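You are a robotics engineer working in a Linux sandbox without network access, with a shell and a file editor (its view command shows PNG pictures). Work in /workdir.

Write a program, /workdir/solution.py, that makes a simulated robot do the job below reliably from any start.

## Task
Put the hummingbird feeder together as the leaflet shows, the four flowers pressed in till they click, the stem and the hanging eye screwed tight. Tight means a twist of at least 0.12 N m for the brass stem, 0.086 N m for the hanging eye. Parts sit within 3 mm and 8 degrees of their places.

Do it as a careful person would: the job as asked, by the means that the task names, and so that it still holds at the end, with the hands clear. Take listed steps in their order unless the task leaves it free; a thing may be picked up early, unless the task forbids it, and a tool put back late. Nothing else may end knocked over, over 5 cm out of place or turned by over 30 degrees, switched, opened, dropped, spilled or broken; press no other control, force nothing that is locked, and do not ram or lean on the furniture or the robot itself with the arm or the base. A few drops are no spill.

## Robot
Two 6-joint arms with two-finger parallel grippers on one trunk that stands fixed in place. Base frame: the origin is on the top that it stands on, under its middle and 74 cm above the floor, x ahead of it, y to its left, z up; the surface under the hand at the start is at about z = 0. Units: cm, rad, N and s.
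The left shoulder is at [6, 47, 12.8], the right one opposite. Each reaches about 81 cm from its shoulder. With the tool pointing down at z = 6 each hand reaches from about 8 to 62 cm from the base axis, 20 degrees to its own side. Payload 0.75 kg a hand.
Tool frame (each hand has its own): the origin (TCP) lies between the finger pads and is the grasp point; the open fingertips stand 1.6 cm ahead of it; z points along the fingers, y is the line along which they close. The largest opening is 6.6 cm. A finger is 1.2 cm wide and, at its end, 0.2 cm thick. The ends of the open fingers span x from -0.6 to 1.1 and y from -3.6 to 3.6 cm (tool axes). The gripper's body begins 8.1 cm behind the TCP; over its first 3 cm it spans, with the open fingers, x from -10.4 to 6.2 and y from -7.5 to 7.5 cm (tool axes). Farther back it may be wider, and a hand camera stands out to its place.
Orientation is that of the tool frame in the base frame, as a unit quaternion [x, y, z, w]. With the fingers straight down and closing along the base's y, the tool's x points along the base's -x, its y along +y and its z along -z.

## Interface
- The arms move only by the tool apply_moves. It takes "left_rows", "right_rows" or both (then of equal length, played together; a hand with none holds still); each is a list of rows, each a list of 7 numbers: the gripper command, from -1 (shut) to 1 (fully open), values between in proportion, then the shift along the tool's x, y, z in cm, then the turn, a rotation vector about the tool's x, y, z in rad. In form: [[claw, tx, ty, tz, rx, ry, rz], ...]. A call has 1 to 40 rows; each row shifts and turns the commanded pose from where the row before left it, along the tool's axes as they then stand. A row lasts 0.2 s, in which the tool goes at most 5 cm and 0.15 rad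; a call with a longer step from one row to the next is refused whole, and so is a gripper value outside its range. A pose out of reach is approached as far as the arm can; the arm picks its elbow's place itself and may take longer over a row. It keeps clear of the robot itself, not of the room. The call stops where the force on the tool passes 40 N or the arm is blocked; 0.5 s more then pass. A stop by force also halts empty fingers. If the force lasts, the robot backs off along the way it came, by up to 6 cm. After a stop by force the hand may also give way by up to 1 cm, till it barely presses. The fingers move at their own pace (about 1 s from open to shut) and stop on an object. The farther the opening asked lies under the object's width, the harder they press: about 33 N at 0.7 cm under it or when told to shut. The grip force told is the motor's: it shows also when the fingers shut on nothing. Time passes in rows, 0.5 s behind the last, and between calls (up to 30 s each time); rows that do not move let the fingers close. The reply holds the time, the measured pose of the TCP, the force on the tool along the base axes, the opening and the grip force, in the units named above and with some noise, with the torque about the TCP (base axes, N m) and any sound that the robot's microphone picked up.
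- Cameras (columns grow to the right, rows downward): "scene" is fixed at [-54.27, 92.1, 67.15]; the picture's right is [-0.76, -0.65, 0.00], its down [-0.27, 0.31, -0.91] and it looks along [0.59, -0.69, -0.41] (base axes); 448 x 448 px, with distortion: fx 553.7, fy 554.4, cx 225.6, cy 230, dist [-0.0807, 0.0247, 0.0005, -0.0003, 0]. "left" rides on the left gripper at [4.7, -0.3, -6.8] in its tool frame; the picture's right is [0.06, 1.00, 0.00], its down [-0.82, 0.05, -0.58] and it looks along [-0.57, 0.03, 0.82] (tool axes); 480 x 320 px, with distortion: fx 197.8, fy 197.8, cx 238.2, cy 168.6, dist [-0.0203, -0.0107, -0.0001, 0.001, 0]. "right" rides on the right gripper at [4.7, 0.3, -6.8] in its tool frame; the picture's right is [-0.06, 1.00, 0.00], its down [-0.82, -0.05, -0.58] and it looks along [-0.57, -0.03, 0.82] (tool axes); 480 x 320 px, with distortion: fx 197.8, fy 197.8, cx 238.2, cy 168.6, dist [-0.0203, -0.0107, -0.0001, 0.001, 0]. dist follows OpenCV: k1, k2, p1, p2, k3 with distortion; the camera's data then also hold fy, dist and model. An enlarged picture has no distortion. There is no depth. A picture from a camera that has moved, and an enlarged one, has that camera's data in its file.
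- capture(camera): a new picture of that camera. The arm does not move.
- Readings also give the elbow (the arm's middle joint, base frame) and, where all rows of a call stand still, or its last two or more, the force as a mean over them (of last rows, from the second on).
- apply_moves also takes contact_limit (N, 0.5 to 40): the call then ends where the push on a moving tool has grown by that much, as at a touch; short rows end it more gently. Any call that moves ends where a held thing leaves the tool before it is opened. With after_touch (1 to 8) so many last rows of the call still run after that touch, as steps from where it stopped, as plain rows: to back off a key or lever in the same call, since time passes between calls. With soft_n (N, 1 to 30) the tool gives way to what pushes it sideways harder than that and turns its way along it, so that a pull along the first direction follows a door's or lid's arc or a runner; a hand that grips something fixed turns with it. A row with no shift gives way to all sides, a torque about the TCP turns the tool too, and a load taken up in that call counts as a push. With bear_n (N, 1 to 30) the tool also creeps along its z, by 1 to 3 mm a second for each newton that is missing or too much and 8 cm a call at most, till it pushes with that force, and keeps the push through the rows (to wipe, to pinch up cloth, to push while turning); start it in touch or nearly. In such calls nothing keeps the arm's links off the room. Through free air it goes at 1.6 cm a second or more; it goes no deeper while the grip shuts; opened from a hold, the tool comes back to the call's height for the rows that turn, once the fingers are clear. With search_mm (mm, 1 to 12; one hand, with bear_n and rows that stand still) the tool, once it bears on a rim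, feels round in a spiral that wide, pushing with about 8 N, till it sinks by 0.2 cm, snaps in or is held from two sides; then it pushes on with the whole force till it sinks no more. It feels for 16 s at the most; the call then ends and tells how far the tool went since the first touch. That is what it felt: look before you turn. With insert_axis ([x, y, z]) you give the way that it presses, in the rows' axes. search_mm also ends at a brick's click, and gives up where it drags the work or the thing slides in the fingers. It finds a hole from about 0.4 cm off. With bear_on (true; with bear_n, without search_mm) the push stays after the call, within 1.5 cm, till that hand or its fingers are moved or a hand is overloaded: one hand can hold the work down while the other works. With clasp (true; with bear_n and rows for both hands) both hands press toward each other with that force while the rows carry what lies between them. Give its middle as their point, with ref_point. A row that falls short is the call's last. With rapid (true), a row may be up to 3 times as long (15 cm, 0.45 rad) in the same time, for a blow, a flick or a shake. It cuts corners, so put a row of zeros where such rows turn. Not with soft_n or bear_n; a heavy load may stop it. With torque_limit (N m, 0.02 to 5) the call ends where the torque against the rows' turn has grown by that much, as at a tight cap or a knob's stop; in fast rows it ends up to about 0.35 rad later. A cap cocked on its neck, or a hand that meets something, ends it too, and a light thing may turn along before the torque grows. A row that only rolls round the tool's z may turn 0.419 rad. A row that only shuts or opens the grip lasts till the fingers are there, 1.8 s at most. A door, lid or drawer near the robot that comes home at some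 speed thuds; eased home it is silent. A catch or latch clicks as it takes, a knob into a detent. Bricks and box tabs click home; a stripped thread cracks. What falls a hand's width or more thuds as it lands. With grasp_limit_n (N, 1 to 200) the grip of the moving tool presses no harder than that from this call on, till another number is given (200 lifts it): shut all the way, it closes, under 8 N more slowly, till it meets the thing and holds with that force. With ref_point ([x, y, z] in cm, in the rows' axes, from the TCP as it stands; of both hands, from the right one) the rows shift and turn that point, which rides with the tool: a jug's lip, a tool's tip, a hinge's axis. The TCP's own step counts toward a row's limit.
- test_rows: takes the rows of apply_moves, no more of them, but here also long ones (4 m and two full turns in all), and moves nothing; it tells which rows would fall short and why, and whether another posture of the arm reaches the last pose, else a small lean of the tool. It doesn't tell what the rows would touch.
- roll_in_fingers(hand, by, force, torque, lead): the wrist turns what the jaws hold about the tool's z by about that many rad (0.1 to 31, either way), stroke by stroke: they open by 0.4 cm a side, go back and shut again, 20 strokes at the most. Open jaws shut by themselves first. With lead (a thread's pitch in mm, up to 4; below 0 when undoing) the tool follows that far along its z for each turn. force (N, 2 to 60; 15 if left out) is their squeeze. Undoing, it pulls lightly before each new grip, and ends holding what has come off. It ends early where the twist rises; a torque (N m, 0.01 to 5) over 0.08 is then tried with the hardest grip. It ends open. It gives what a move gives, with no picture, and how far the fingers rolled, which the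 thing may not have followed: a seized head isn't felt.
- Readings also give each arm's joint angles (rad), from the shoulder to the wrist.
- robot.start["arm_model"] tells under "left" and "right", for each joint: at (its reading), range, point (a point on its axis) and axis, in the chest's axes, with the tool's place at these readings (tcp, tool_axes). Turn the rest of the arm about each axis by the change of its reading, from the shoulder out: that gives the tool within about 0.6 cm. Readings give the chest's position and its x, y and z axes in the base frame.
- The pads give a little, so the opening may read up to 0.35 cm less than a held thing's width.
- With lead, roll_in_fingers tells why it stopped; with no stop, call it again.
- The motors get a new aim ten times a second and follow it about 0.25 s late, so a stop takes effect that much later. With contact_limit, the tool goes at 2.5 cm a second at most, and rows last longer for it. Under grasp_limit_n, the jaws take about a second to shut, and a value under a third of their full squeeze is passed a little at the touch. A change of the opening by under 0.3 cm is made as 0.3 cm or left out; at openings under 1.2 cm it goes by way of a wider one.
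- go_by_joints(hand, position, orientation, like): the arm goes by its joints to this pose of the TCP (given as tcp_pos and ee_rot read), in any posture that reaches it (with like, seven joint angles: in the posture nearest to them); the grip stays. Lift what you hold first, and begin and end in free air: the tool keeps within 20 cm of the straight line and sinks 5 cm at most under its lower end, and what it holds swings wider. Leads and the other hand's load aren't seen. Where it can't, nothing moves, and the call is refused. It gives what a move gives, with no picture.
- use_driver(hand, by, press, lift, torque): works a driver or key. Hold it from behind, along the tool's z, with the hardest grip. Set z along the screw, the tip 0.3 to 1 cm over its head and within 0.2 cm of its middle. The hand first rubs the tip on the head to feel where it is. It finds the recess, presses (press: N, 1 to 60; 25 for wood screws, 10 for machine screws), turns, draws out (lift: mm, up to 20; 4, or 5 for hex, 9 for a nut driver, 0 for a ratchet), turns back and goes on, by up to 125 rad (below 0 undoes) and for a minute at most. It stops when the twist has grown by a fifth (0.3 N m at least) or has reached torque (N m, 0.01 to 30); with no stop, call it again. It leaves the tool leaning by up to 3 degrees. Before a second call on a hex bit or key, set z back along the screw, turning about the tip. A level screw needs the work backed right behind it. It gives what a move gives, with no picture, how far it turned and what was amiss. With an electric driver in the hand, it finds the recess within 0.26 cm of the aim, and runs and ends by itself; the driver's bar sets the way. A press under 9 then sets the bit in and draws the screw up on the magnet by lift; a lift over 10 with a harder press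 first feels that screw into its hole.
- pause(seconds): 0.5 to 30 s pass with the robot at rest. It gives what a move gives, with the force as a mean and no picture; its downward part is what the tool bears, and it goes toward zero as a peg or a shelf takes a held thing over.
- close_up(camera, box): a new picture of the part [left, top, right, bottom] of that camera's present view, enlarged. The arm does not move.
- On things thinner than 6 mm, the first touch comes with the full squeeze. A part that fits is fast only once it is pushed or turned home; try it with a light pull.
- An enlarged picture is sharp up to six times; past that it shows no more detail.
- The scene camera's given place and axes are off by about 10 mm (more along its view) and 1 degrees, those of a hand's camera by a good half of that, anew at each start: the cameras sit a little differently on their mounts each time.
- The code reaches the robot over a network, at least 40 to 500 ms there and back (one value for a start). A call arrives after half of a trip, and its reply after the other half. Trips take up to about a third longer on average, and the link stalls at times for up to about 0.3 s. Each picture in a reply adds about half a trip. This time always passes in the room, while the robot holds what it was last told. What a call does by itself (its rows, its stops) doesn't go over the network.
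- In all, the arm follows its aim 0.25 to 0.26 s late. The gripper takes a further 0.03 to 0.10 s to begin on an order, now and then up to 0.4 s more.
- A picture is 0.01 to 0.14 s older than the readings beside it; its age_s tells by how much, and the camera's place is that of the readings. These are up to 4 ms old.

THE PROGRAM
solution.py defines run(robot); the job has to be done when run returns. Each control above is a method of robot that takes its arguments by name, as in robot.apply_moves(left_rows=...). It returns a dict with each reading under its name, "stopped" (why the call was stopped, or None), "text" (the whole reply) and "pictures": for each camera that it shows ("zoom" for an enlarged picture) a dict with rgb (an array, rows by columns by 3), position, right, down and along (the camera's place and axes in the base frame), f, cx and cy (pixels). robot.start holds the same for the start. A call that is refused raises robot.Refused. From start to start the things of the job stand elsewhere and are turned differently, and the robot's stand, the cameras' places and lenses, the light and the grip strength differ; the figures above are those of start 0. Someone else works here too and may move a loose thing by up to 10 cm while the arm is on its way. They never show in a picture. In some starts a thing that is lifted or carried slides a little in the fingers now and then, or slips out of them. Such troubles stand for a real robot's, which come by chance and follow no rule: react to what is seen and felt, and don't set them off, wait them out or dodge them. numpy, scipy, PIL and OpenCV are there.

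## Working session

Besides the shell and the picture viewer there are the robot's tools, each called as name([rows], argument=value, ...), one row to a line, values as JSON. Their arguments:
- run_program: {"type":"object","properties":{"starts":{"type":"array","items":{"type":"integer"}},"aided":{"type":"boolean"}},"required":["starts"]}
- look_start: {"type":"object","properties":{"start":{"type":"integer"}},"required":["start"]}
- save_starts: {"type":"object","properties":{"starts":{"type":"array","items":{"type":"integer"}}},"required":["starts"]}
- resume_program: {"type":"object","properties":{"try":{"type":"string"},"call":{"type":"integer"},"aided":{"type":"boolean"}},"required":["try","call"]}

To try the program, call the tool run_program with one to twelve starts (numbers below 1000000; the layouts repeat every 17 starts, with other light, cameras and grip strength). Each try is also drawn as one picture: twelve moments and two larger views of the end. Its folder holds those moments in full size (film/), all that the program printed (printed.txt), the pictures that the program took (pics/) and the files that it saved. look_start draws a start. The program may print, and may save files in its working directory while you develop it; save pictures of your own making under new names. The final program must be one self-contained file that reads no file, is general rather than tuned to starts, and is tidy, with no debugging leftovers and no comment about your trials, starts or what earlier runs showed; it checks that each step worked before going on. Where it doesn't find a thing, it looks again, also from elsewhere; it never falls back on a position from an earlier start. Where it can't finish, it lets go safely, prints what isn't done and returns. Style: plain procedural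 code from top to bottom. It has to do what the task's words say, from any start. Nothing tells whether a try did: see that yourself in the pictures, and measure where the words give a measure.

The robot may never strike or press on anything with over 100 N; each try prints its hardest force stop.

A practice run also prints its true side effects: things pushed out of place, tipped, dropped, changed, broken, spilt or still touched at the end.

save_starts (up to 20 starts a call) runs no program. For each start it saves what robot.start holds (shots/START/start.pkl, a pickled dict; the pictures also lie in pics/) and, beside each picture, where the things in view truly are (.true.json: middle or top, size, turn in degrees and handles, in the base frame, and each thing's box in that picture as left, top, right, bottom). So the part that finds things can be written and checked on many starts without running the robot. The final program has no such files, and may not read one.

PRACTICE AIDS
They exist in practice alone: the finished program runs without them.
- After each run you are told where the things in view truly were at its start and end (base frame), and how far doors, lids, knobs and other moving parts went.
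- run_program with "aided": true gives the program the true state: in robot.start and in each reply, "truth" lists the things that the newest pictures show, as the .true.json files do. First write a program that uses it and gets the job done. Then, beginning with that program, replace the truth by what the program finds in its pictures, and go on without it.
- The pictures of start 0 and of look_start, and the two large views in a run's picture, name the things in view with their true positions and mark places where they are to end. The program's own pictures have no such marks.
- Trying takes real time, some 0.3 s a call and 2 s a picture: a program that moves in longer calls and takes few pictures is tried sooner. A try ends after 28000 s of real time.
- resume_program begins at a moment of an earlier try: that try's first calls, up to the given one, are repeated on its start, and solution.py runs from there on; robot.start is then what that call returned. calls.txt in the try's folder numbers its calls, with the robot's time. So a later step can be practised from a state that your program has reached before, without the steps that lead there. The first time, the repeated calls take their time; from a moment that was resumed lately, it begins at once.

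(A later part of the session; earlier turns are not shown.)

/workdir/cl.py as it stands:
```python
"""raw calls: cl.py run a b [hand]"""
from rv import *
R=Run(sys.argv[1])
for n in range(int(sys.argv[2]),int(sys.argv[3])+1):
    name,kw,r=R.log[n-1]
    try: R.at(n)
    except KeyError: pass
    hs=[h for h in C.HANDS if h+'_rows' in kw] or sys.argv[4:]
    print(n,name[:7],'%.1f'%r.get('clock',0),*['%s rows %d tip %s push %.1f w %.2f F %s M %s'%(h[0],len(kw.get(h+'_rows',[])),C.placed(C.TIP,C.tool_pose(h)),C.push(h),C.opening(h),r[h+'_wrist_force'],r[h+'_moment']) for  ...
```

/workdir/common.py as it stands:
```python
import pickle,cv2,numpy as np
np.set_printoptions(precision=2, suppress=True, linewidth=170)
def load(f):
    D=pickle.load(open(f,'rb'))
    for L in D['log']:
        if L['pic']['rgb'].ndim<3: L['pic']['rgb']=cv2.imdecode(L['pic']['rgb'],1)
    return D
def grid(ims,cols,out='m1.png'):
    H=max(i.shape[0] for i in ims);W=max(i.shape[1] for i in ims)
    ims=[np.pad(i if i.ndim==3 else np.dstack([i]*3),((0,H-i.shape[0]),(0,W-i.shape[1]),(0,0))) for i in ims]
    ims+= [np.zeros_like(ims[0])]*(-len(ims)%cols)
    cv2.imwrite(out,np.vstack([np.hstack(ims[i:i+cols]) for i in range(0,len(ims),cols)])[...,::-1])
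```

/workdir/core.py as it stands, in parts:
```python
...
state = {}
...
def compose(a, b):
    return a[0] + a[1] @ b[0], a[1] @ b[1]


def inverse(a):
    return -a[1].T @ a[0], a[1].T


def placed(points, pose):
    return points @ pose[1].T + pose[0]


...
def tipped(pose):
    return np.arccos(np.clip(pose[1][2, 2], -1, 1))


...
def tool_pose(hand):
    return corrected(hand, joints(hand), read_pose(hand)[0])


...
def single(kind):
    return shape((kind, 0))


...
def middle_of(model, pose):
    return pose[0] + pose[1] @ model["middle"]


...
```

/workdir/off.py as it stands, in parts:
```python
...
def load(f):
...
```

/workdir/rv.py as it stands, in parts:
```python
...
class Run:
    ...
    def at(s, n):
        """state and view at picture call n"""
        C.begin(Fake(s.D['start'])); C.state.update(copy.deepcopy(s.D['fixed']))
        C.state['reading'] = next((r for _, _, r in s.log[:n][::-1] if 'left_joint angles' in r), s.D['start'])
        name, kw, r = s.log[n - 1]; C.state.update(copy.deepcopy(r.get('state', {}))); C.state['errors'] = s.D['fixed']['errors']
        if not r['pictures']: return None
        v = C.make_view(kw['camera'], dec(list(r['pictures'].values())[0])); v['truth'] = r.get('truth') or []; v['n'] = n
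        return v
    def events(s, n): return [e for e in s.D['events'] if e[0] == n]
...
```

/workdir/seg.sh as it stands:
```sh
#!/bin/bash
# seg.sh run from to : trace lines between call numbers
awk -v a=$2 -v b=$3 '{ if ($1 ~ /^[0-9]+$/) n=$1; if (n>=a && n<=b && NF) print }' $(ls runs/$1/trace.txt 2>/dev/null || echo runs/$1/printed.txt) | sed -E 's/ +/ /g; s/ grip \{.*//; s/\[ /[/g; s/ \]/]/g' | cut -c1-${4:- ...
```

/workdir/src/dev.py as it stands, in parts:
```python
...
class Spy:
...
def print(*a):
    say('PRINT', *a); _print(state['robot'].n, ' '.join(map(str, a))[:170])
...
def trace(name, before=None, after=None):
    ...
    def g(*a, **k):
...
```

run_program(starts=[17,18,19,20,21,22,23,24,25,26,27,28], aided=true)

```text
start 17: the program ran to its end; ended at 2312 s after 1398 calls; force stops 0; side effects: none; picture: runs/054_start17/film.png
truly, at the start (base frame, cm): nectar dish middle [32.3, 7.9, 3.0], turned 132.0 degrees; feeder cover middle [31.5, 34.2, 1.4], turned -57.0 degrees; ant moat middle [14.0, 7.8, 1.0], turned -138.0 degrees; feeder flower middle [30.0, -29.6, 1.1], turned 136.0 degrees; feeder flower middle [13.5, -4.1, 1.1], turned -121.0 degrees; feeder flower middle [35.8, -8.6, 1.1], turned 147.0 degrees; feeder flower middle [38.1, -19.8, 1.1], turned -6.0 degrees; brass stem middle [29.3, -11.5, 7.3], turned 90.0 degrees; hanging eye middle [18.0, -27.6, 0.7], turned -154.0 degrees; small drying block middle [26.5, -15.5, 1.3], turned -90.0 degrees; feeder leaflet middle [62.8, 7.6, 13.3], turned -89.0 degrees
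truly, at the end (base frame, cm): nectar dish middle [16.8, 1.2, 3.0], turned -157.0 degrees; feeder cover middle [16.8, 1.1, 3.4], turned -95.0 degrees; ant moat middle [16.8, 1.2, 14.3], turned -45.0 degrees; feeder flower middle [17.1, 5.8, 3.4], turned 52.0 degrees; feeder flower middle [12.1, 1.4, 3.4], turned -19.0 degrees; feeder flower middle [21.4, 0.7, 3.4], turned -97.0 degrees; feeder flower middle [16.4, -3.6, 3.4], turned 66.0 degrees; brass stem middle [16.8, 1.2, 10.5], turned -159.0 degrees; hanging eye middle [16.8, 1.2, 17.5], turned 115.0 degrees; small drying block middle [26.5, -15.4, 1.3], turned -90.0 degrees
1398 The feeder is put together.
1398 calls 1398 real 3711 cpu 95 clock 2311.8

start 18: the program ran to its end; ended at 2701 s after 1557 calls; force stops 0; side effects: none; picture: runs/054_start18/film.png
truly, at the start (base frame, cm): nectar dish middle [22.9, -6.8, 3.0], turned 40.0 degrees; feeder cover middle [23.4, 26.4, 1.4], turned 144.0 degrees; ant moat middle [39.9, -22.0, 1.0], turned -90.0 degrees; feeder flower middle [41.9, -15.5, 1.1], turned -153.0 degrees; feeder flower middle [39.6, -38.4, 1.1], turned -109.0 degrees; feeder flower middle [49.8, -28.4, 1.1], turned -20.0 degrees; brass stem middle [29.4, -30.5, 7.3], turned 97.0 degrees; hanging eye middle [39.8, -9.4, 0.7], turned -58.0 degrees; small drying block middle [27.2, -34.8, 1.3], turned -83.0 degrees
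truly, at the end (base frame, cm): nectar dish middle [19.9, 1.3, 3.0], turned -47.0 degrees; feeder cover middle [20.0, 1.3, 3.4], turned 178.0 degrees; ant moat middle [19.9, 1.3, 14.3], turned 8.0 degrees; feeder flower middle [24.6, 1.1, 3.4], turned -150.0 degrees; feeder flower middle [15.3, 1.5, 3.4], turned 91.0 degrees; feeder flower middle [19.8, -3.4, 3.4], turned -31.0 degrees; feeder flower middle [20.1, 6.0, 3.4], turned 17.0 degrees; brass stem middle [19.9, 1.3, 10.5], turned -128.0 degrees; hanging eye middle [19.9, 1.3, 17.5], turned 148.0 degrees; small drying block middle [27.2, -34.8, 1.3], turned -83.0 degrees
989 Setback: the fingers missed the eye
1258 Setback: the fingers missed the eye
1385 Setback: the fingers missed the eye
1557 The feeder is put together.
1557 calls 1557 real 4048 cpu 108 clock 2701.2

start 19: the program ran to its end; ended at 2420 s after 1500 calls; force stops 0; side effects: none; picture: runs/054_start19/film.png
truly, at the start (base frame, cm): nectar dish middle [27.5, 2.5, 3.0], turned -81.0 degrees; feeder cover middle [27.5, 26.9, 1.4], turned 140.0 degrees; ant moat middle [44.0, -4.3, 1.0], turned 80.0 degrees; feeder flower middle [11.8, -18.2, 1.1], turned 129.0 degrees; feeder flower middle [48.7, -17.4, 1.1], turned -152.0 degrees; feeder flower middle [25.2, -41.4, 1.1], turned 120.0 degrees; feeder flower middle [30.6, -10.1, 1.1], turned -125.0 degrees; brass stem middle [29.8, -21.4, 7.3], turned 93.0 degrees; hanging eye middle [34.4, -31.0, 0.7], turned -144.0 degrees; feeder leaflet middle [62.4, -5.8, 13.3], turned -90.0 degrees; small drying block middle [27.2, -25.6, 1.3], turned -87.0 degrees
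truly, at the end (base frame, cm): nectar dish middle [19.5, 0.0, 3.0], turned -7.0 degrees; feeder cover middle [19.4, -0.1, 3.4], turned 169.0 degrees; ant moat middle [19.5, 0.0, 14.3], turned 95.0 degrees; feeder flower middle [14.8, 0.8, 3.4], turned 51.0 degrees; feeder flower middle [20.3, 4.5, 3.4], turned -105.0 degrees; feeder flower middle [18.5, -4.7, 3.4], turned -167.0 degrees; brass stem middle [19.5, 0.0, 10.5], turned 68.0 degrees; hanging eye middle [19.5, 0.0, 17.5], turned 109.0 degrees; small drying block middle [27.2, -25.6, 1.3], turned -87.0 degrees
232 Setback: the flower is not where it was
417 Setback: the fingers do not hold the flower as they should
1500 The feeder is put together.
1500 calls 1500 real 3491 cpu 173 clock 2420.0

start 20: the program ran to its end; ended at 1787 s after 1196 calls; force stops 0; side effects: none; picture: runs/054_start20/film.png
truly, at the start (base frame, cm): nectar dish middle [23.5, 5.5, 3.0], turned -93.0 degrees; feeder cover middle [23.2, 34.6, 1.4], turned -171.0 degrees; ant moat middle [9.2, -27.4, 1.0], turned -17.0 degrees; feeder flower middle [16.0, -15.4, 1.1], turned 33.0 degrees; feeder flower middle [21.1, -37.4, 1.1], turned 41.0 degrees; feeder flower middle [17.9, -28.0, 1.1], turned 112.0 degrees; feeder flower middle [10.0, -7.8, 1.1], turned -168.0 degrees; brass stem middle [30.5, -17.4, 7.3], turned 87.0 degrees; hanging eye middle [37.1, -22.7, 0.7], turned -11.0 degrees; small drying block middle [27.5, -21.2, 1.3], turned -93.0 degrees; feeder leaflet middle [60.2, 13.3, 13.3], turned -87.0 degrees
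truly, at the end (base frame, cm): nectar dish middle [19.5, -1.1, 3.0], turned -23.0 degrees; feeder cover middle [19.5, -1.1, 3.4], turned 168.0 degrees; ant moat middle [19.5, -1.0, 14.3], turned 69.0 degrees; feeder flower middle [18.5, -5.7, 3.4], turned 41.0 degrees; feeder flower middle [14.9, -0.2, 3.4], turned 5.0 degrees; feeder flower middle [24.1, -2.1, 3.4], turned -116.0 degrees; feeder flower middle [20.4, 3.5, 3.4], turned 96.0 degrees; brass stem middle [19.5, -1.1, 10.5], turned -160.0 degrees; hanging eye middle [19.5, -1.1, 17.5], turned -34.0 degrees; small drying block middle [27.5, -21.2, 1.3], turned -93.0 degrees; feeder leaflet middle [60.2, 13.3, 13.3], turned -87.0 degrees
1196 The feeder is put together.
1196 calls 1196 real 3018 cpu 86 clock 1787.1

start 21: the program ran to its end; ended at 1948 s after 1377 calls; force stops 0; side effects: none; picture: runs/054_start21/film.png
truly, at the start (base frame, cm): nectar dish middle [33.5, 3.1, 3.0], turned -95.0 degrees; feeder cover middle [23.9, 29.9, 1.4], turned -24.0 degrees; ant moat middle [40.7, -23.2, 1.0], turned 21.0 degrees; feeder flower middle [12.0, -19.7, 1.1], turned -59.0 degrees; feeder flower middle [21.3, 2.6, 1.1], turned 31.0 degrees; feeder flower middle [7.7, 3.3, 1.1], turned 65.0 degrees; feeder flower middle [30.7, -37.3, 1.1], turned -75.0 degrees; brass stem middle [29.3, -16.5, 7.3], turned 90.0 degrees; hanging eye middle [17.5, -16.3, 0.7], turned -5.0 degrees; small drying block middle [26.5, -20.5, 1.3], turned -90.0 degrees; feeder leaflet middle [60.0, -0.6, 13.3], turned -96.0 degrees
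truly, at the end (base frame, cm): nectar dish middle [18.6, 0.0, 3.0], turned -34.0 degrees; feeder cover middle [18.5, -0.1, 3.4], turned 5.0 degrees; ant moat middle [18.6, 0.0, 14.3], turned 44.0 degrees; feeder flower middle [13.8, -0.5, 3.4], turned -138.0 degrees; feeder flower middle [18.1, 4.6, 3.4], turned 0.0 degrees; feeder flower middle [23.2, 0.3, 3.4], turned 92.0 degrees; feeder flower middle [18.9, -4.8, 3.4], turned 12.0 degrees; brass stem middle [18.6, 0.0, 10.5], turned 159.0 degrees; hanging eye middle [18.6, 0.0, 17.5], turned 151.0 degrees; small drying block middle [26.6, -20.4, 1.3], turned -90.0 degrees
392 Setback: no hand can get at the flower
1377 The feeder is put together.
1377 calls 1377 real 3120 cpu 105 clock 1948.4

start 22: the program ran to its end; ended at 1685 s after 1232 calls; force stops 0; side effects: none; picture: runs/054_start22/film.png
truly, at the start (base frame, cm): nectar dish middle [21.1, 3.8, 3.0], turned 73.0 degrees; feeder cover middle [19.2, 28.9, 1.4], turned -88.0 degrees; ant moat middle [42.6, 6.0, 1.0], turned 175.0 degrees; feeder flower middle [37.1, -16.7, 1.1], turned 137.0 degrees; feeder flower middle [37.4, -9.3, 1.1], turned 28.0 degrees; feeder flower middle [4.7, -18.8, 1.1], turned 24.0 degrees; brass stem middle [29.3, -16.5, 7.3], turned 90.0 degrees; hanging eye middle [28.3, -33.8, 0.7], turned 65.0 degrees; small drying block middle [26.5, -20.5, 1.3], turned -90.0 degrees; feeder leaflet middle [59.8, -2.0, 13.3], turned -85.0 degrees
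truly, at the end (base frame, cm): nectar dish middle [20.1, -0.8, 3.0], turned 173.0 degrees; feeder cover middle [20.1, -0.8, 3.4], turned -75.0 degrees; ant moat middle [20.1, -0.8, 14.3], turned 51.0 degrees; feeder flower middle [18.8, 3.7, 3.4], turned 23.0 degrees; feeder flower middle [24.6, 0.4, 3.4], turned 141.0 degrees; feeder flower middle [21.3, -5.4, 3.4], turned 105.0 degrees; feeder flower middle [15.5, -2.0, 3.4], turned -25.0 degrees; brass stem middle [20.1, -0.8, 10.5], turned -143.0 degrees; hanging eye middle [20.1, -0.8, 17.5], turned -70.0 degrees; small drying block middle [26.6, -20.4, 1.3], turned -90.0 degrees
1232 The feeder is put together.
1232 calls 1232 real 2905 cpu 78 clock 1684.6

start 23: the program ran to its end; ended at 2045 s after 1407 calls; force stops 0; side effects: none; picture: runs/054_start23/film.png
truly, at the start (base frame, cm): nectar dish middle [18.4, 4.9, 3.0], turned -67.0 degrees; feeder cover middle [31.2, 31.6, 1.4], turned 5.0 degrees; ant moat middle [36.9, -24.1, 1.0], turned 144.0 degrees; feeder flower middle [16.7, -11.2, 1.1], turned -28.0 degrees; feeder flower middle [40.0, -12.2, 1.1], turned 125.0 degrees; feeder flower middle [39.3, 2.9, 1.1], turned -11.0 degrees; feeder flower middle [10.5, -15.4, 1.1], turned 0.0 degrees; brass stem middle [29.3, -16.5, 7.3], turned 90.0 degrees; hanging eye middle [25.1, -19.7, 2.3], turned 88.0 degrees; small drying block middle [26.5, -20.5, 1.3], turned -90.0 degrees; feeder leaflet middle [60.4, -0.5, 13.3], turned -95.0 degrees
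truly, at the end (base frame, cm): nectar dish middle [18.7, -1.0, 3.0], turned 20.0 degrees; feeder cover middle [18.6, -1.1, 3.4], turned 2.0 degrees; ant moat middle [18.8, -1.0, 14.3], turned -88.0 degrees; feeder flower middle [13.9, -1.3, 3.4], turned 49.0 degrees; feeder flower middle [18.4, 3.6, 3.4], turned -61.0 degrees; feeder flower middle [18.8, -5.8, 3.4], turned 15.0 degrees; brass stem middle [18.7, -1.0, 10.5], turned -154.0 degrees; hanging eye middle [18.7, -1.0, 17.5], turned 154.0 degrees; small drying block middle [26.6, -20.4, 1.3], turned -90.0 degrees
721 Setback: the right arm was stopped: stopped in row 2 (right hand): the held thing left the tool; the commanded pose is now the measured one
964 While lifting: the right arm was stopped: stopped in row 3 (right hand): the held thing left the tool; the commanded pose is now the measured one
1407 The feeder is put together.
1407 calls 1407 real 3371 cpu 97 clock 2044.9

start 24: the program ran to its end; ended at 1875 s after 1301 calls; force stops 0; side effects: none; picture: runs/054_start24/film.png
truly, at the start (base frame, cm): nectar dish middle [29.7, 6.0, 3.0], turned -85.0 degrees; feeder cover middle [22.1, 27.9, 1.4], turned 68.0 degrees; ant moat middle [16.9, 10.3, 1.0], turned 93.0 degrees; feeder flower middle [38.9, -20.2, 1.1], turned 134.0 degrees; feeder flower middle [20.9, -30.4, 0.9], turned 145.0 degrees; feeder flower middle [42.0, 15.7, 1.1], turned -138.0 degrees; feeder flower middle [37.9, -27.2, 1.1], turned 32.0 degrees; brass stem middle [22.9, -14.4, 7.3], turned 87.0 degrees; hanging eye middle [38.3, -16.3, 0.7], turned -1.0 degrees; small drying block middle [19.9, -18.3, 1.3], turned -93.0 degrees; feeder leaflet middle [62.3, 15.2, 13.3], turned -90.0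 degrees
truly, at the end (base frame, cm): nectar dish middle [19.7, -0.5, 3.0], turned -11.0 degrees; feeder cover middle [19.7, -0.5, 3.4], turned 81.0 degrees; ant moat middle [19.8, -0.4, 14.3], turned 62.0 degrees; feeder flower middle [15.0, 0.2, 3.4], turned 43.0 degrees; feeder flower middle [24.3, -1.3, 3.4], turned -137.0 degrees; feeder flower middle [20.4, 4.1, 3.4], turned 176.0 degrees; feeder flower middle [18.9, -5.2, 3.4], turned 47.0 degrees; brass stem middle [19.7, -0.5, 10.5], turned -170.0 degrees; hanging eye middle [19.7, -0.5, 17.5], turned -80.0 degrees; small drying block middle [19.9, -18.2, 1.3], turned -93.0 degrees; feeder leaflet middle [62.3, 15.2, 13.3], turned -90.0 degrees
1301 The feeder is put together.
1301 calls 1301 real 2995 cpu 89 clock 1874.8

start 25: the program ran to its end; ended at 2078 s after 1350 calls; force stops 0; side effects: none; picture: runs/054_start25/film.png
truly, at the start (base frame, cm): nectar dish middle [22.5, 2.5, 3.0], turned 28.0 degrees; feeder cover middle [26.5, 31.3, 1.4], turned 6.0 degrees; ant moat middle [42.7, 10.6, 1.0], turned -81.0 degrees; feeder flower middle [37.7, -15.6, 1.1], turned -121.0 degrees; feeder flower middle [39.1, -9.7, 1.1], turned 122.0 degrees; feeder flower middle [36.9, 4.2, 1.1], turned -101.0 degrees; feeder flower middle [17.1, -33.9, 1.1], turned 50.0 degrees; brass stem middle [29.3, -16.5, 7.3], turned 90.0 degrees; hanging eye middle [16.4, -23.5, 0.7], turned 126.0 degrees; small drying block middle [26.5, -20.5, 1.3], turned -90.0 degrees; feeder leaflet middle [61.5, 12.7, 13.3], turned -90.0 degrees
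truly, at the end (base frame, cm): nectar dish middle [23.3, 2.1, 3.0], turned 34.0 degrees; feeder cover middle [23.3, 2.0, 3.4], turned 12.0 degrees; ant moat middle [23.2, 2.1, 14.3], turned 6.0 degrees; feeder flower middle [18.7, 1.0, 3.4], turned -56.0 degrees; feeder flower middle [24.3, -2.6, 3.4], turned -172.0 degrees; feeder flower middle [22.3, 6.6, 3.4], turned -169.0 degrees; feeder flower middle [27.9, 3.0, 3.4], turned -98.0 degrees; brass stem middle [23.3, 2.1, 10.5], turned -179.0 degrees; hanging eye middle [23.3, 2.1, 17.5], turned 169.0 degrees; small drying block middle [26.5, -20.4, 1.3], turned -90.0 degrees; feeder leaflet middle [61.5, 12.7, 13.3], turned -90.0 degrees
69 While lifting: the left arm was stopped: stopped in row 3 (left hand): the held thing left the tool; the commanded pose is now the measured one
198 Setback: the flower is not where it was
1343 Setback: the left arm finds no way
1350 The feeder is put together.
1350 calls 1350 real 3285 cpu 121 clock 2077.7

start 26: the program ran to its end; ended at 2083 s after 1268 calls; force stops 0; side effects: none; picture: runs/054_start26/film.png
truly, at the start (base frame, cm): nectar dish middle [31.7, 15.4, 3.0], turned -10.0 degrees; feeder cover middle [36.7, 40.1, 1.4], turned 27.0 degrees; ant moat middle [46.0, -3.7, 1.0], turned 138.0 degrees; feeder flower middle [44.1, 5.1, 1.1], turned -169.0 degrees; feeder flower middle [24.7, -25.9, 1.1], turned -126.0 degrees; feeder flower middle [21.5, 0.6, 1.1], turned -36.0 degrees; feeder flower middle [7.0, -25.6, 1.1], turned -179.0 degrees; brass stem middle [36.6, -5.5, 7.3], turned 94.0 degrees; hanging eye middle [18.7, -19.2, 0.7], turned 73.0 degrees; small drying block middle [34.1, -9.7, 1.3], turned -86.0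 degrees; feeder leaflet middle [62.1, 5.3, 13.3], turned -91.0 degrees
truly, at the end (base frame, cm): nectar dish middle [17.9, -0.6, 3.0], turned 29.0 degrees; feeder cover middle [17.8, -0.6, 3.4], turned -5.0 degrees; ant moat middle [17.9, -0.5, 14.3], turned 128.0 degrees; feeder flower middle [22.5, -1.0, 3.4], turned 88.0 degrees; feeder flower middle [17.5, -5.3, 3.4], turned -79.0 degrees; feeder flower middle [18.2, 4.1, 3.4], turned -48.0 degrees; feeder flower middle [13.2, -0.2, 3.4], turned 125.0 degrees; brass stem middle [17.9, -0.6, 10.5], turned -157.0 degrees; hanging eye middle [17.9, -0.6, 17.5], turned 151.0 degrees; small drying block middle [34.1, -9.7, 1.3], turned -86.0 degrees
1268 The feeder is put together.
1268 calls 1268 real 3429 cpu 80 clock 2082.6

start 27: the program ran to its end; ended at 2236 s after 1183 calls; force stops 0; side effects: none; picture: runs/054_start27/film.png
truly, at the start (base frame, cm): nectar dish middle [28.5, 10.6, 3.0], turned 154.0 degrees; feeder cover middle [31.3, 41.4, 1.4], turned -100.0 degrees; ant moat middle [43.1, 6.4, 1.0], turned 172.0 degrees; feeder flower middle [26.2, -4.5, 1.1], turned -30.0 degrees; feeder flower middle [44.3, -10.6, 1.1], turned -151.0 degrees; feeder flower middle [35.3, -3.6, 1.1], turned -101.0 degrees; brass stem middle [31.1, -15.7, 7.3], turned 95.0 degrees; hanging eye middle [15.2, -0.8, 0.7], turned 180.0 degrees; small drying block middle [28.7, -20.0, 1.3], turned -85.0 degrees; feeder leaflet middle [60.4, 3.8, 13.3], turned -96.0 degrees
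truly, at the end (base frame, cm): nectar dish middle [14.5, -2.9, 3.0], turned -131.0 degrees; feeder cover middle [21.1, -1.2, 4.3], turned -94.0 degrees; ant moat middle [43.1, 6.4, 1.0], turned 172.0 degrees; feeder flower middle [25.5, -1.6, 2.7], turned 167.0 degrees; feeder flower middle [20.8, -5.9, 4.5], turned 1.0 degrees; feeder flower middle [35.4, 10.1, 1.1], turned 168.0 degrees; feeder flower middle [16.7, -0.9, 5.8], turned -173.0 degrees; brass stem middle [31.1, -15.7, 7.3], turned 95.0 degrees; hanging eye middle [4.2, -19.7, 2.2], turned 110.0 degrees; small drying block middle [28.7, -20.0, 1.3], turned -85.0 degrees
436 Setback: the feeder is not where it was
541 Setback: the feeder is not where it was
835 Setback: the flower does not go into its seat
936 Setback: the feeder is not where it was
1038 Setback: the feeder is not where it was
1178 Setback: the feeder is not where it was
1183 Not done: flower, stem, moat, eye
1183 calls 1183 real 2036 cpu 157 clock 2236.3

start 28: the program ran to its end; ended at 2126 s after 1256 calls; force stops 0; side effects: none; picture: runs/054_start28/film.png
truly, at the start (base frame, cm): nectar dish middle [14.1, 6.0, 3.0], turned -6.0 degrees; feeder cover middle [31.2, 39.2, 1.4], turned -97.0 degrees; ant moat middle [27.7, 17.2, 1.0], turned -164.0 degrees; feeder flower middle [30.9, -1.1, 1.1], turned 76.0 degrees; feeder flower middle [32.6, -21.2, 1.1], turned 167.0 degrees; feeder flower middle [41.4, -7.5, 1.1], turned -51.0 degrees; feeder flower middle [11.2, -19.3, 1.1], turned 74.0 degrees; brass stem middle [26.2, -13.1, 7.3], turned 94.0 degrees; hanging eye middle [20.0, -25.1, 2.3], turned -175.0 degrees; feeder leaflet middle [56.2, 3.5, 13.3], turned -91.0 degrees; small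 drying block middle [23.7, -17.3, 1.3], turned -86.0 degrees
truly, at the end (base frame, cm): nectar dish middle [18.4, -0.8, 3.0], turned 24.0 degrees; feeder cover middle [18.4, -0.9, 3.4], turned -96.0 degrees; ant moat middle [18.4, -0.8, 14.3], turned -70.0 degrees; feeder flower middle [13.7, -0.4, 3.4], turned 90.0 degrees; feeder flower middle [18.9, 3.8, 3.4], turned 88.0 degrees; feeder flower middle [23.0, -1.4, 3.4], turned -35.0 degrees; feeder flower middle [17.9, -5.6, 3.4], turned 89.0 degrees; brass stem middle [18.4, -0.8, 10.5], turned -158.0 degrees; hanging eye middle [18.4, -0.8, 17.5], turned -24.0 degrees; small drying block middle [23.8, -17.9, 1.3], turned -85.0 degrees; feeder leaflet middle [56.2, 3.5, 13.3], turned -91.0 degrees
1256 The feeder is put together.
1256 calls 1256 real 3443 cpu 93 clock 2126.3
```

```bash
cd /workdir && ./seg.sh 054_start27 130 440 170 | grep -v "sight_standing\|identify" | tail -60
```

```text
 173 379 sight_held: 0.63 cover [32.53 41.24 4.08] t5 | true t6 err [0.33 0.24 -0.02] held [0.22 0. 2.95] ax [-0.01 0.]
 173 379 take: L tip [32.44 41.26 4.12] push -1.8 w 3.43 True skew 0.01 foot [0.22 0. 2.95]
 176 390 enter cover
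 180 400 sight_held: 0.57 cover [19.79 -0.46 9.31] t0 | true t1 err [0.29 0.24 0.11] held [0.26 -0.05 2.96] ax [-0. -0.]
 182 400 sight_across: 0.68 cover [19.65 -0.47 9.29] t1 | true t1 err [0.15 0.13 0.19]
 182 400 sight_feeder: 0.66 dish [19.72 -0.43 3.28] t2 | true t0 err [0.22 0.17 0.28] lean [0.02 -0.03]
 182 400 aim: move [-0.07 -0.01 -3.81] true [0. 0. -3.8]
 209 437 sink: True gap -0.09 L tip [19.81 -0.1 4.11] push -4.1 w 3.42
 218 448 sink: False gap 0.59 L tip [19.82 -0.17 3.49] push 12.1 w 3.44
 222 452 sight_feeder: 0.65 cover [19.95 -0.95 3.51] t0 | true t0 err [0.25 0.15 0.01] lean [0. -0.]
 222 452 set_flower =====
 222 452 take flower
 239 484 sink: True gap -0.13 R tip [14.04 -19.77 1.26] push 0.6 w 4.80
 243 487 sight_held: 0.75 flower [14.35 -18.73 4.04] t6 | true t6 err [0.25 0.07 0.14] held [0.15 0.03 2.72] ax [-0. 0.]
 243 487 take: R tip [14.33 -18.88 4.09] push -2.0 w 2.70 True skew 0.00 foot [0.15 0.03 2.72]
 243 487 enter flower
 249 496 sight_held: 0.76 flower [19.99 -3.95 6.26] t0 | true t0 err [0.19 0.15 0.16] held [0.17 0.01 2.78] ax [-0.01 0.]
 249 496 sight_feeder: 0.65 cover [19.82 -0.97 3.55] t0 | true t0 err [0.12 0.13 0.05] lean [0. 0.]
 249 496 aim: move [1.72 -0.1 -1.85] true z -1.80
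 267 521 sink: True gap 0.00 R tip [20.37 -5.88 3.84] push 2.1 w 2.70
 269 524 press_flower =====
 275 531 sight_feeder: 0.67 cover [19.82 -1.03 3.52] t0 | true t0 err [0.12 0.17 0.02] lean [0. -0.]
 289 549 heard: snap
 290 551 sink: False gap 0.96 R tip [20.2 -5.72 4.63] push 11.7 w 0.00
 294 556 set_flower =====
 294 556 take flower
 310 578 sink: True gap -0.19 R tip [35.39 -3.4 1.18] push -2.5 w 4.84
 314 580 sight_held: 0.78 flower [35.78 -2.83 4.27] t5 | true t5 err [0.18 0.17 0.07] held [0.25 -0.11 2.6] ax [0. 0.06]
 314 580 take: R tip [35.72 -2.85 4.23] push 1.2 w 2.64 True skew -0.00 foot [0.25 -0.11 2.6]
 314 580 enter flower
 320 593 sight_held: 0.75 flower [16.91 -1.55 6.22] t4 | true t4 err [0.21 0.05 0.12] held [0.26 -0.12 2.59] ax [0.01 0.06]
 320 593 sight_feeder: 0.61 cover [19.86 -1.13 3.46] t1 | true t0 err [0.26 0.07 -0.04] lean [-0. 0.01]
 320 593 aim: move [1.72 0.04 -1.92] true z -1.60
 335 612 sink: True gap 0.05 R tip [15.02 -1.82 3.59] push 0.9 w 2.64
 337 616 press_flower =====
 343 622 sight_feeder: 0.67 cover [19.78 -1.2 3.52] t0 | true t0 err [0.28 0.1 0.02] lean [0. -0.]
 361 646 heard: snap
 363 649 sink: False gap 0.97 R tip [15.19 -1.71 4.66] push 12.1 w 0.00
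 365 652 set_flower =====
 365 652 take flower
 379 672 sink: True gap -0.01 R tip [9.88 -12.03 1.41] push 3.7 w 4.82
 383 675 sight_held: 0.75 flower [9.94 -11.32 3.91] t5 | true t4 err [0.24 0.18 0.11] held [0.5 -0.01 2.8] ax [-0.13 0.01]
 383 675 take: R tip [9.95 -11.3 4.07] push -2.6 w 2.65 True skew 0.13 foot [0.5 -0.01 2.8]
 383 675 enter flower
 389 687 sight_held: 0.71 flower [26.28 -0.22 6.29] t1 | true t1 err [0.28 0.08 0.09] held [0.53 -0.04 2.81] ax [-0.14 0.01]
 389 687 sight_feeder: 0.65 cover [19.73 -1.23 3.61] t0 | true t0 err [0.23 -0.03 0.11] lean [-0.01 -0.01]
 389 687 aim: move [1.92 -0.14 -1.8] true z -1.90
 405 708 sink: True gap -0.09 R tip [24.44 -0.71 3.88] push -0.9 w 2.65
 406 708 heard: snap
 407 712 set_flower =====
 407 712 take flower
 425 741 sink: True gap -0.09 R tip [44.59 -10.54 1.3] push 0.8 w 4.75
 429 744 sight_held: 0.83 flower [44.83 -10.02 4.87] t4 | true t4 err [0.13 0.08 0.07] held [-0.24 0.01 2.63] ax [0.33 0.]
 429 744 take: R tip [44.98 -10.05 4.97] push 0.5 w 2.65 True skew -0.33 foot [-0.24 0.01 2.63]
 429 744 enter flower
 436 765 sight_held: 0.83 flower [19.84 0.85 6.8] t1 | true t3 err [0.24 -0.05 0.1] held [-0.21 -0.01 2.65] ax [0.33 0.]
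 436 765 PRINT Setback: the feeder is not where it was
 436 765 free_hands =====
 438 769 sight_held: 0.74 flower [19.64 0.11 12.83] t2 | true t3 err [0.24 -0.09 0.13] held [-0.2 -0. 2.59] ax [0.33 0.]
 438 769 put_down flower
```

```bash
cd /workdir && python3 cl.py 054_start27 398 412 | cut -c1-150; python3 - <<'E'
from rv import *
R=Run('054_start27')
for n in range(388,440):
    t=[(x['name'][-5:],x['centre'],x['tilt']) for x in R.log[n-1][2].get('truth') or [] if 'cover' in x['name'] or 'dish' in x['name']]
    if t and R.log[n-1][2]['pictures']: print(n,t)
E
python3 rv.py 054_start27 388 389 435 436
```

```text
398 apply_m 699.5 r rows 2 tip [24.58 -0.36  5.63] push 2.2 w 2.65 F [-2.4, -5.4, 3.1] M [-0.1, -0.01, 0.01] 
399 apply_m 700.7 r rows 2 tip [24.52 -0.4   5.36] push 1.8 w 2.65 F [-1.2, -4.2, 3.0] M [-0.34, 0.04, 0.01] 
400 apply_m 701.9 r rows 2 tip [24.49 -0.52  4.95] push 1.1 w 2.65 F [-3.4, -6.3, 2.5] M [-0.18, 0.16, -0.03] 
401 apply_m 703.1 r rows 2 tip [24.5  -0.49  4.84] push 1.3 w 2.65 F [-1.4, -5.2, 2.4] M [-0.16, 0.13, -0.01] 
402 apply_m 704.3 r rows 2 tip [24.43 -0.47  4.61] push 0.3 w 2.65 F [-3.3, -7.4, 1.2] M [0.07, -0.14, 0.06] 
403 apply_m 705.7 r rows 2 tip [24.53 -0.58  4.28] push -0.7 w 2.65 F [-3.0, -8.0, 0.2] M [0.15, -0.07, 0.01] 
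404 apply_m 706.9 r rows 2 tip [24.5  -0.56  4.2 ] push 2.4 w 2.65 F [-0.8, -2.9, 3.5] M [-0.31, 0.08, 0.03] 
405 apply_m 708.1 r rows 2 tip [24.44 -0.71  3.88] push -0.9 w 2.65 F [-4.5, -12.1, 0.3] M [0.34, -0.14, 0.01] 
406 apply_m 710.0 r rows 1 tip [24.71 -0.55  4.37] push 3.1 w 4.75 F [0.2, 3.4, 3.1] M [-0.24, 0.01, 0.0] heard: snap 
407 apply_m 711.8 r rows 5 tip [24.52 -0.77  9.72] push -6.9 w 4.75 F [0.5, -0.3, -7.7] M [0.34, -0.17, 0.03] 
408 apply_m 713.0 r rows 1 tip [24.53 -0.75  9.8 ] push -6.3 w 4.75 F [-0.4, 0.1, -6.9] M [0.26, -0.19, 0.03] 
409 apply_m 715.0 r rows 4 tip [24.35 -0.89 14.67] push -7.6 w 4.75 F [0.4, -0.1, -8.4] M [0.32, -0.2, 0.05] 
410 apply_m 723.8 r rows 40 tip [ 44.74 -10.7   14.57] push 1.9 w 4.75 F [-2.9, -1.5, 2.4] M [-0.2, 0.27, -0.09] 
411 apply_m 725.0 r rows 2 tip [ 44.75 -10.7   14.55] push 1.0 w 4.75 F [-2.2, -1.8, 1.5] M [-0.14, 0.32, -0.1] 
412 apply_m 727.2 r rows 7 tip [ 44.97 -10.58   6.19] push 4.6 w 4.75 F [2.3, 2.5, 5.0] M [-0.22, 0.31, -0.09] 
388 [(' dish', [19.6, -1.2, 3.0], 0), ('cover', [19.5, -1.2, 3.5], 0)]
389 [(' dish', [19.6, -1.2, 3.0], 0), ('cover', [19.5, -1.2, 3.5], 0)]
413 [(' dish', [15.3, -1.6, 3.0], 0), ('cover', [21.9, -0.2, 4.3], 20)]
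414 [(' dish', [15.3, -1.6, 3.0], 0), ('cover', [21.9, -0.2, 4.3], 20)]
416 [(' dish', [15.3, -1.6, 3.0], 0), ('cover', [21.9, -0.2, 4.3], 20)]
417 [(' dish', [15.3, -1.6, 3.0], 0), ('cover', [21.9, -0.2, 4.3], 20)]
428 [(' dish', [15.3, -1.6, 3.0], 0), ('cover', [21.9, -0.2, 4.3], 20)]
429 [(' dish', [15.3, -1.6, 3.0], 0), ('cover', [21.9, -0.2, 4.3], 20)]
435 [(' dish', [15.3, -1.6, 3.0], 0), ('cover', [21.9, -0.1, 4.4], 20)]
436 [(' dish', [15.3, -1.6, 3.0], 0), ('cover', [21.9, -0.1, 4.4], 20)]
438 [(' dish', [15.2, -1.7, 3.0], 0), ('cover', [21.9, -0.4, 4.3], 19)]
```

View /workdir/m1.png

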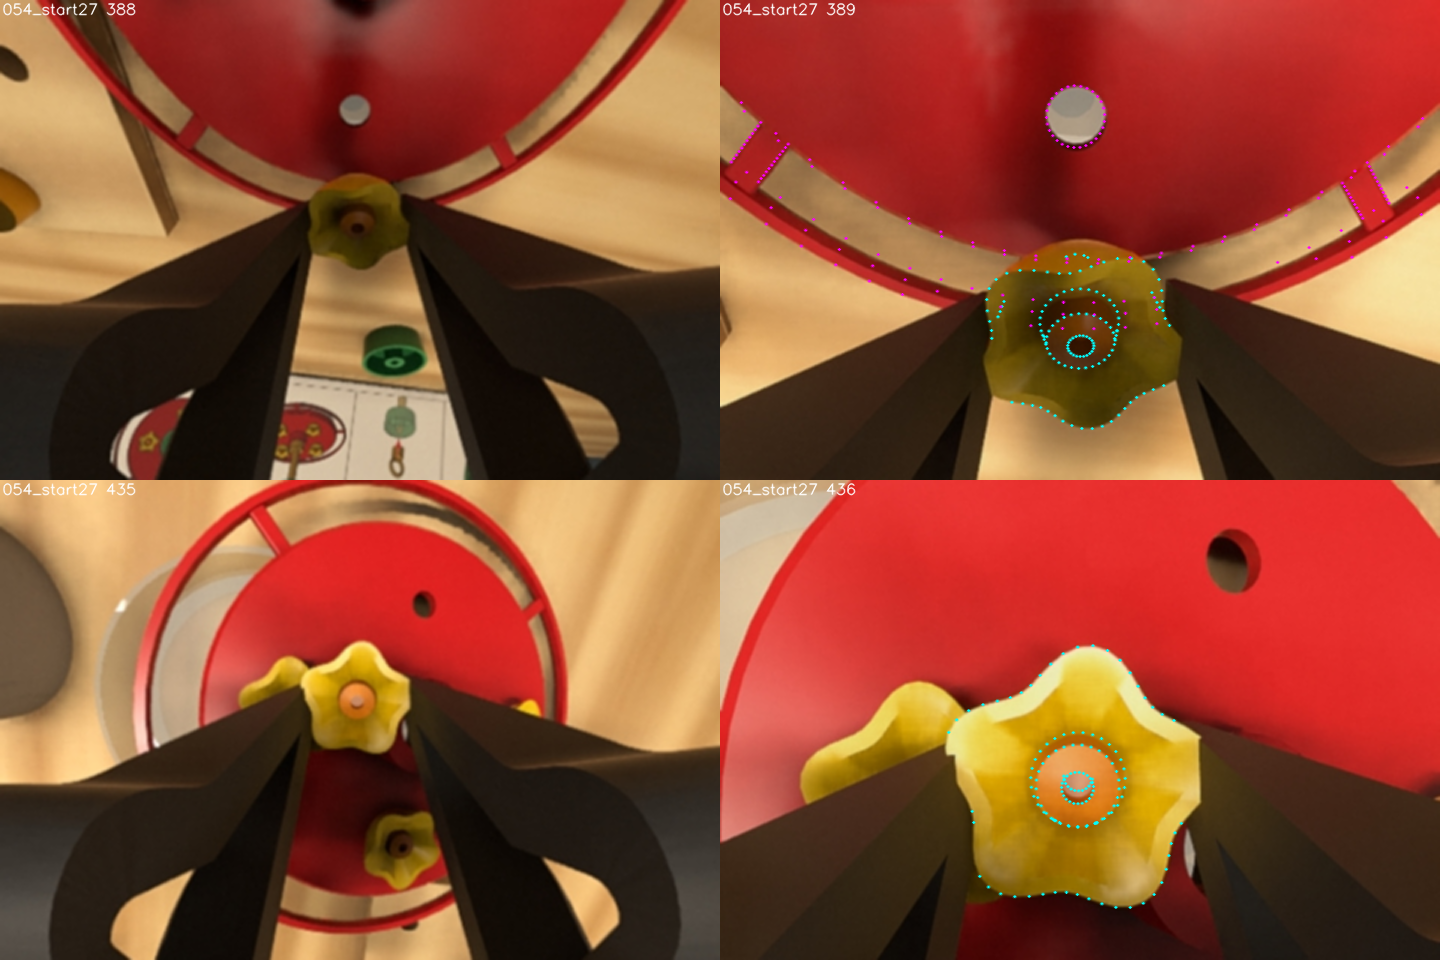

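```bash
cd /workdir && cat > q10.py <<'E'
from rv import *
rows=[]
for run in sys.argv[1:]:
    R=Run(run); L=open('runs/%s/trace.txt'%run).read().splitlines()
    for i,l in enumerate(L):
        if 'enter flower' not in l: continue
        A=[m for m in L[i:i+6] if ' aim:' in m]; S=[m for m in L[i:i+7] if 'sink:' in m or 'stopped' in m]
        if not A or not S: continue
        n,m=int(A[0].split()[0]),int(S[0].split()[0])
        if 'stopped' in S[0]: m-=1
        R.at(n); ev={e[1]:e[2] for e in R.events(n)}
        part=[p for p in C.state['parts'] if 'held' in p][0]; hand=part['hand']; t0=C.tool_pose(hand)
        held=C.compose(C.inverse(t0),ev['sight_held']); goal=ev['aim']
        T=R.log[n-1][2]['truth']; F=min((t for t in T if 'flower' in t['name']),key=lambda t:np.linalg.norm(t['centre']-ev['sight_held'][0])); K=[t for t in T if 'cover' in t['name']]
        ve=(C.middle_of(C.single('flower'),ev['sight_held'])-F['centre'])[:2]-((ev['sight_feeder'][0]-K[0]['centre'])[:2] if K else np.nan)
        R.at(m); p=C.compose(C.tool_pose(hand),held); g=C.compose(goal,held); tip=C.placed(C.TIP,C.tool_pose(hand))
        k=m+1
        while 'bear' and abs(R.log[k-1][2][hand+'_grip_width']-R.log[m-1][2][hand+'_grip_width'])<0.5 and k<m+4: k+=1
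        R.at(k-1); tip=C.placed(C.TIP,C.tool_pose(hand)); R.at(k); kick=C.placed(C.TIP,C.tool_pose(hand))-tip
        e=(p[0]-g[0])[:2]
        print(run,m,hand[0],'exec %.2f'%np.linalg.norm(e),'tot %.2f'%np.linalg.norm(e-ve),'z %.2f'%(3.2+p[0][2]-g[0][2]),'tilt %.1f'%np.degrees(C.tipped(p)),'kick',kick,S[0].split()[3],*[h for j in range(m-1,k+2) for h in R.log[j][2]['heard']])
E
python3 q10.py $(ls runs | grep '^046\|^054\|^035') > o1.txt; wc -l o1.txt; grep "start10\|start27" o1.txt; echo; sort -k7,7nr o1.txt | head -8; echo; sort -k9,9n o1.txt | head -8; echo; grep heard o1.txt; python3 - <<'E'
import numpy as np
L=[l.split() for l in open('/workdir/o1.txt')]
for k,n in ((4,'exec'),(6,'tot'),(8,'z'),(10,'tilt')): print(n,np.nanpercentile([float(l[k]) for l in L],[0,10,50,90,100]))
E
```

```text
4 o1.txt

035_start0 346 r exec 0.34 tot 0.46 z 2.40 tilt 1.6 kick [ 0.01  0.01 -0.01] True
035_start0 530 l exec 0.30 tot 0.30 z 2.36 tilt 1.8 kick [ 0.01 -0.01  0.01] True
035_start0 644 r exec 0.24 tot 0.28 z 2.55 tilt 1.1 kick [-0.    0.01 -0.04] True
035_start0 412 r exec 0.16 tot 0.26 z 2.41 tilt 1.7 kick [ 0.    0.   -0.02] True

035_start0 530 l exec 0.30 tot 0.30 z 2.36 tilt 1.8 kick [ 0.01 -0.01  0.01] True
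035_start0 346 r exec 0.34 tot 0.46 z 2.40 tilt 1.6 kick [ 0.01  0.01 -0.01] True
035_start0 412 r exec 0.16 tot 0.26 z 2.41 tilt 1.7 kick [ 0.    0.   -0.02] True
035_start0 644 r exec 0.24 tot 0.28 z 2.55 tilt 1.1 kick [-0.    0.01 -0.04] True

exec [0.16  0.184 0.27  0.328 0.34 ]
tot [0.26  0.266 0.29  0.412 0.46 ]
z [2.36  2.372 2.405 2.508 2.55 ]
tilt [1.1  1.25 1.65 1.77 1.8 ]Traceback (most recent call last):
  File "/workdir/q10.py", line 18, in <module>
    while 'bear' and abs(R.log[k-1][2][hand+'_grip_width']-R.log[m-1][2][hand+'_grip_width'])<0.5 and k<m+4: k+=1
                         ~~~~~~~~~~~~~^^^^^^^^^^^^^^^^^^^^
KeyError: 'right_grip_width'
```

```bash
cd /workdir && sed -i "s/R.log\[k-1\]\[2\]\[hand+'_grip_width'\]/R.log[k-1][2].get(hand+'_grip_width',9)/" q10.py && python3 q10.py $(ls runs | grep '^046\|^054\|^035') > o1.txt; wc -l o1.txt; grep "start10\|start27" o1.txt; echo; sort -k7,7nr o1.txt | head -8; echo; sort -k9,9n o1.txt | head -8; echo; grep heard o1.txt; python3 - <<'E'
import numpy as np
L=[l.split() for l in open('/workdir/o1.txt')]
for k,n in ((4,'exec'),(6,'tot'),(8,'z'),(10,'tilt')): print(n,np.nanpercentile([float(l[k]) for l in L],[0,10,50,90,100]))
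E
```

```text
64 o1.txt
046_start10 283 r exec 0.34 tot 0.36 z 2.38 tilt 2.0 kick [0.05 0.   0.  ] True
046_start10 362 r exec 0.04 tot 0.10 z 3.01 tilt 0.6 kick [0.32 1.25 2.96] stopped heard: pop, thud, thud heard: thud
046_start10 458 l exec 0.28 tot 0.36 z 2.48 tilt 1.4 kick [ 0.    0.1  -0.16] True

035_start1 266 r exec 0.46 tot 0.47 z 2.48 tilt 1.0 kick [-0.01  0.02  0.01] True
035_start0 346 r exec 0.34 tot 0.46 z 2.40 tilt 1.6 kick [ 0.01  0.01 -0.01] True
035_start14 377 r exec 0.36 tot 0.42 z 2.39 tilt 2.0 kick [ 0.03  0.03 -0.02] True
046_start4 367 r exec 0.33 tot 0.37 z 2.40 tilt 1.3 kick [ 0.    0.01 -0.  ] True
046_start10 283 r exec 0.34 tot 0.36 z 2.38 tilt 2.0 kick [0.05 0.   0.  ] True
046_start10 458 l exec 0.28 tot 0.36 z 2.48 tilt 1.4 kick [ 0.    0.1  -0.16] True
035_start11 260 r exec 0.27 tot 0.35 z 2.42 tilt 1.3 kick [ 0.    0.01 -0.01] True
046_start4 308 r exec 0.31 tot 0.32 z 2.44 tilt 1.0 kick [ 0.    0.   -0.01] True

035_start0 530 l exec 0.30 tot 0.30 z 2.36 tilt 1.8 kick [ 0.01 -0.01  0.01] True
054_start19 201 r exec 0.17 tot 0.25 z 2.36 tilt 1.5 kick [ 0.01  0.07 -0.01] True
046_start10 283 r exec 0.34 tot 0.36 z 2.38 tilt 2.0 kick [0.05 0.   0.  ] True
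035_start1 399 r exec 0.23 tot 0.18 z 2.39 tilt 0.5 kick [-0.01 -0.   -0.01] True
035_start14 377 r exec 0.36 tot 0.42 z 2.39 tilt 2.0 kick [ 0.03  0.03 -0.02] True
046_start12 403 l exec 0.16 tot 0.22 z 2.39 tilt 1.0 kick [ 0.    0.01 -0.03] True
054_start17 281 r exec 0.25 tot 0.29 z 2.39 tilt 1.5 kick [ 0.01  0.01 -0.01] True
035_start0 346 r exec 0.34 tot 0.46 z 2.40 tilt 1.6 kick [ 0.01  0.01 -0.01] True

046_start10 362 r exec 0.04 tot 0.10 z 3.01 tilt 0.6 kick [0.32 1.25 2.96] stopped heard: pop, thud, thud heard: thud
046_start13 301 r exec 0.07 tot 0.06 z 2.58 tilt 0.5 kick [-0.02 -0.01 -0.05] False heard: snap
exec [0.04  0.086 0.18  0.307 0.46 ]
tot [0.06  0.12  0.21  0.341 0.47 ]
z [2.36  2.393 2.49  2.57  3.2  ]
tilt [0.1  0.33 1.   1.77 2.2 ]Traceback (most recent call last):
  File "/workdir/q10.py", line 14, in <module>
    T=R.log[n-1][2]['truth']; F=min((t for t in T if 'flower' in t['name']),key=lambda t:np.linalg.norm(t['centre']-ev['sight_held'][0])); K=[t for t in T if 'cover' in t['name']]
                                ~~~^^^^^^^^^^^^^^^^^^^^^^^^^^^^^^^^^^^^^^^^^^^^^^^^^^^^^^^^^^^^^^^^^^^^^^^^^^^^^^^^^^^^^^^^^^^^^^^^^^^^^^
ValueError: min() iterable argument is empty
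```

```bash
cd /workdir && sed -i "s/key=lambda t:np.linalg.norm(t\['centre'\]-ev\['sight_held'\]\[0\]))/key=lambda t:np.linalg.norm(t['centre']-ev['sight_held'][0]),default={'centre':np.full(3,np.nan)})/" q10.py && python3 q10.py $(ls runs | grep '^046\|^054\|^035') > o1.txt; wc -l o1.txt; grep "start27" o1.txt; echo; grep heard o1.txt; grep -v True o1.txt; grep -n "def \|^[A-Z]" src/f_calibration.py | head -20; python3 - <<'E'
import pickle
D=pickle.load(open('/workdir/runs/054_start27/log.pkl','rb'))
print(D['log'][388][2]['truth'][2]); print(D['log'][405][1], {k:v for k,v in D['log'][405][2].items() if 'right' in k}); print({k:v for k,v in D['log'][404][2].items() if 'right' in k})
E
```

```text
104 o1.txt
054_start27 267 r exec 0.12 tot 0.18 z 2.50 tilt 0.9 kick [-0.02 -0.01 -0.02] True
054_start27 335 r exec 0.26 tot 0.26 z 2.55 tilt 1.2 kick [-0.    0.08 -0.08] True
054_start27 405 r exec 0.14 tot 0.23 z 2.41 tilt 0.5 kick [0.27 0.16 0.5 ] True heard: snap
054_start27 668 r exec 0.27 tot 1.25 z 2.88 tilt 0.6 kick [0. 0. 0.] False
054_start27 1167 r exec 0.17 tot 1.29 z 2.67 tilt 0.4 kick [-0.04 -0.01 -0.07] False

046_start10 362 r exec 0.04 tot 0.10 z 3.01 tilt 0.6 kick [0.32 1.25 2.96] stopped heard: pop, thud, thud heard: thud
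046_start13 301 r exec 0.07 tot 0.06 z 2.58 tilt 0.5 kick [-0.02 -0.01 -0.05] False heard: snap
054_start27 405 r exec 0.14 tot 0.23 z 2.41 tilt 0.5 kick [0.27 0.16 0.5 ] True heard: snap
035_start1 188 r exec 0.20 tot 0.21 z 3.20 tilt 0.2 kick [0. 0. 0.] False
035_start11 434 r exec 0.29 tot 0.15 z 3.07 tilt 0.2 kick [0. 0. 0.] False
035_start14 514 l exec 0.16 tot 0.18 z 2.85 tilt 0.8 kick [0. 0. 0.] False
046_start10 362 r exec 0.04 tot 0.10 z 3.01 tilt 0.6 kick [0.32 1.25 2.96] stopped heard: pop, thud, thud heard: thud
046_start13 301 r exec 0.07 tot 0.06 z 2.58 tilt 0.5 kick [-0.02 -0.01 -0.05] False heard: snap
054_start18 366 r exec 0.33 tot 0.31 z 3.19 tilt 0.8 kick [0. 0. 0.] False
054_start19 520 r exec 0.17 tot nan z 2.82 tilt 1.6 kick [0. 0. 0.] False
054_start21 495 l exec 0.17 tot 0.27 z 3.16 tilt 0.2 kick [0. 0. 0.] False
054_start27 668 r exec 0.27 tot 1.25 z 2.88 tilt 0.6 kick [0. 0. 0.] False
054_start27 1167 r exec 0.17 tot 1.29 z 2.67 tilt 0.4 kick [-0.04 -0.01 -0.07] False
6:ERROR_SPREAD = np.array([0.03, 0.012, 0.012, 0.06, 0.025, 0.06] + [0.7] * 3 + [0.011] * 3)
7:FINGERTIP = np.array([0.79, 3.3, 1.5])
9:LANDMARKS = {"cover": (1.35, 0.03, 0.3), "dish": (2.95, 0.1, 0.5), "moat": (1.0, 0.05, 0.4),
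12:SURVEY = [(32, 7, 29, -0.2, -0.3, -0.3), (32, 4, 28, 2.6, 0.3, -0.3), (35, 21, 28, 2.7, 0.3, 0.0),
18:def find_fingertips(views):
33:def on_wood(view, spot, radius):
41:def find_big_part(view, kind):
56:def find_landmarks(view):
67:def group_sightings(views, gates):
84:def adjust(views, groups):
94:    def misfit(x):
118:def survey_pose(hand, x, y, z, yaw, lean_x, lean_y):
123:def calibrate(views):
{'name': 'ant moat', 'centre': [43.1, 6.4, 1.0], 'size': [5.5, 5.5, 2.0], 'yaw': 172.0, 'tilt': 0, 'foot_top_z': [0.0, 2.0]}
{'right_rows': [[0.4545454545454546, 0.0, 0.0, 0.0, 0.0, 0.0, 0.0]]} {'right_tcp_pos': [24.77, -1.01, 5.9], 'right_ee_rot': [-0.075, 0.996, 0.02, 0.051], 'right_wrist_force': [0.2, 3.4, 3.1], 'right_mean force': [1.37, 4.98, 2.7], 'right_moment': [-0.24, 0.01, 0.0], 'right_grip_width': 4.75, 'right_grasp_force': 0.0, 'right_joint angles': [1.213, 0.511, 0.0, 1.408, -0.082, 1.143, 1.094], 'right_elbow': [13.0, -28.41, 36.01], "right joints allow a turn about the tool's z of": [1.92, -4.014]}
{'right_tcp_pos': [24.51, -1.15, 5.41], 'right_ee_rot': [-0.074, 0.996, 0.016, 0.046], 'right_wrist_force': [-4.5, -12.1, 0.3], 'right_moment': [0.34, -0.14, 0.01], 'right_grip_width': 2.65, 'right_grasp_force': 29.7, 'right_joint angles': [1.215, 0.518, 0.0, 1.414, -0.077, 1.143, 1.096], 'right_elbow': [12.99, -28.18, 35.89], "right joints allow a turn about the tool's z of": [1.92, -4.014]}
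```

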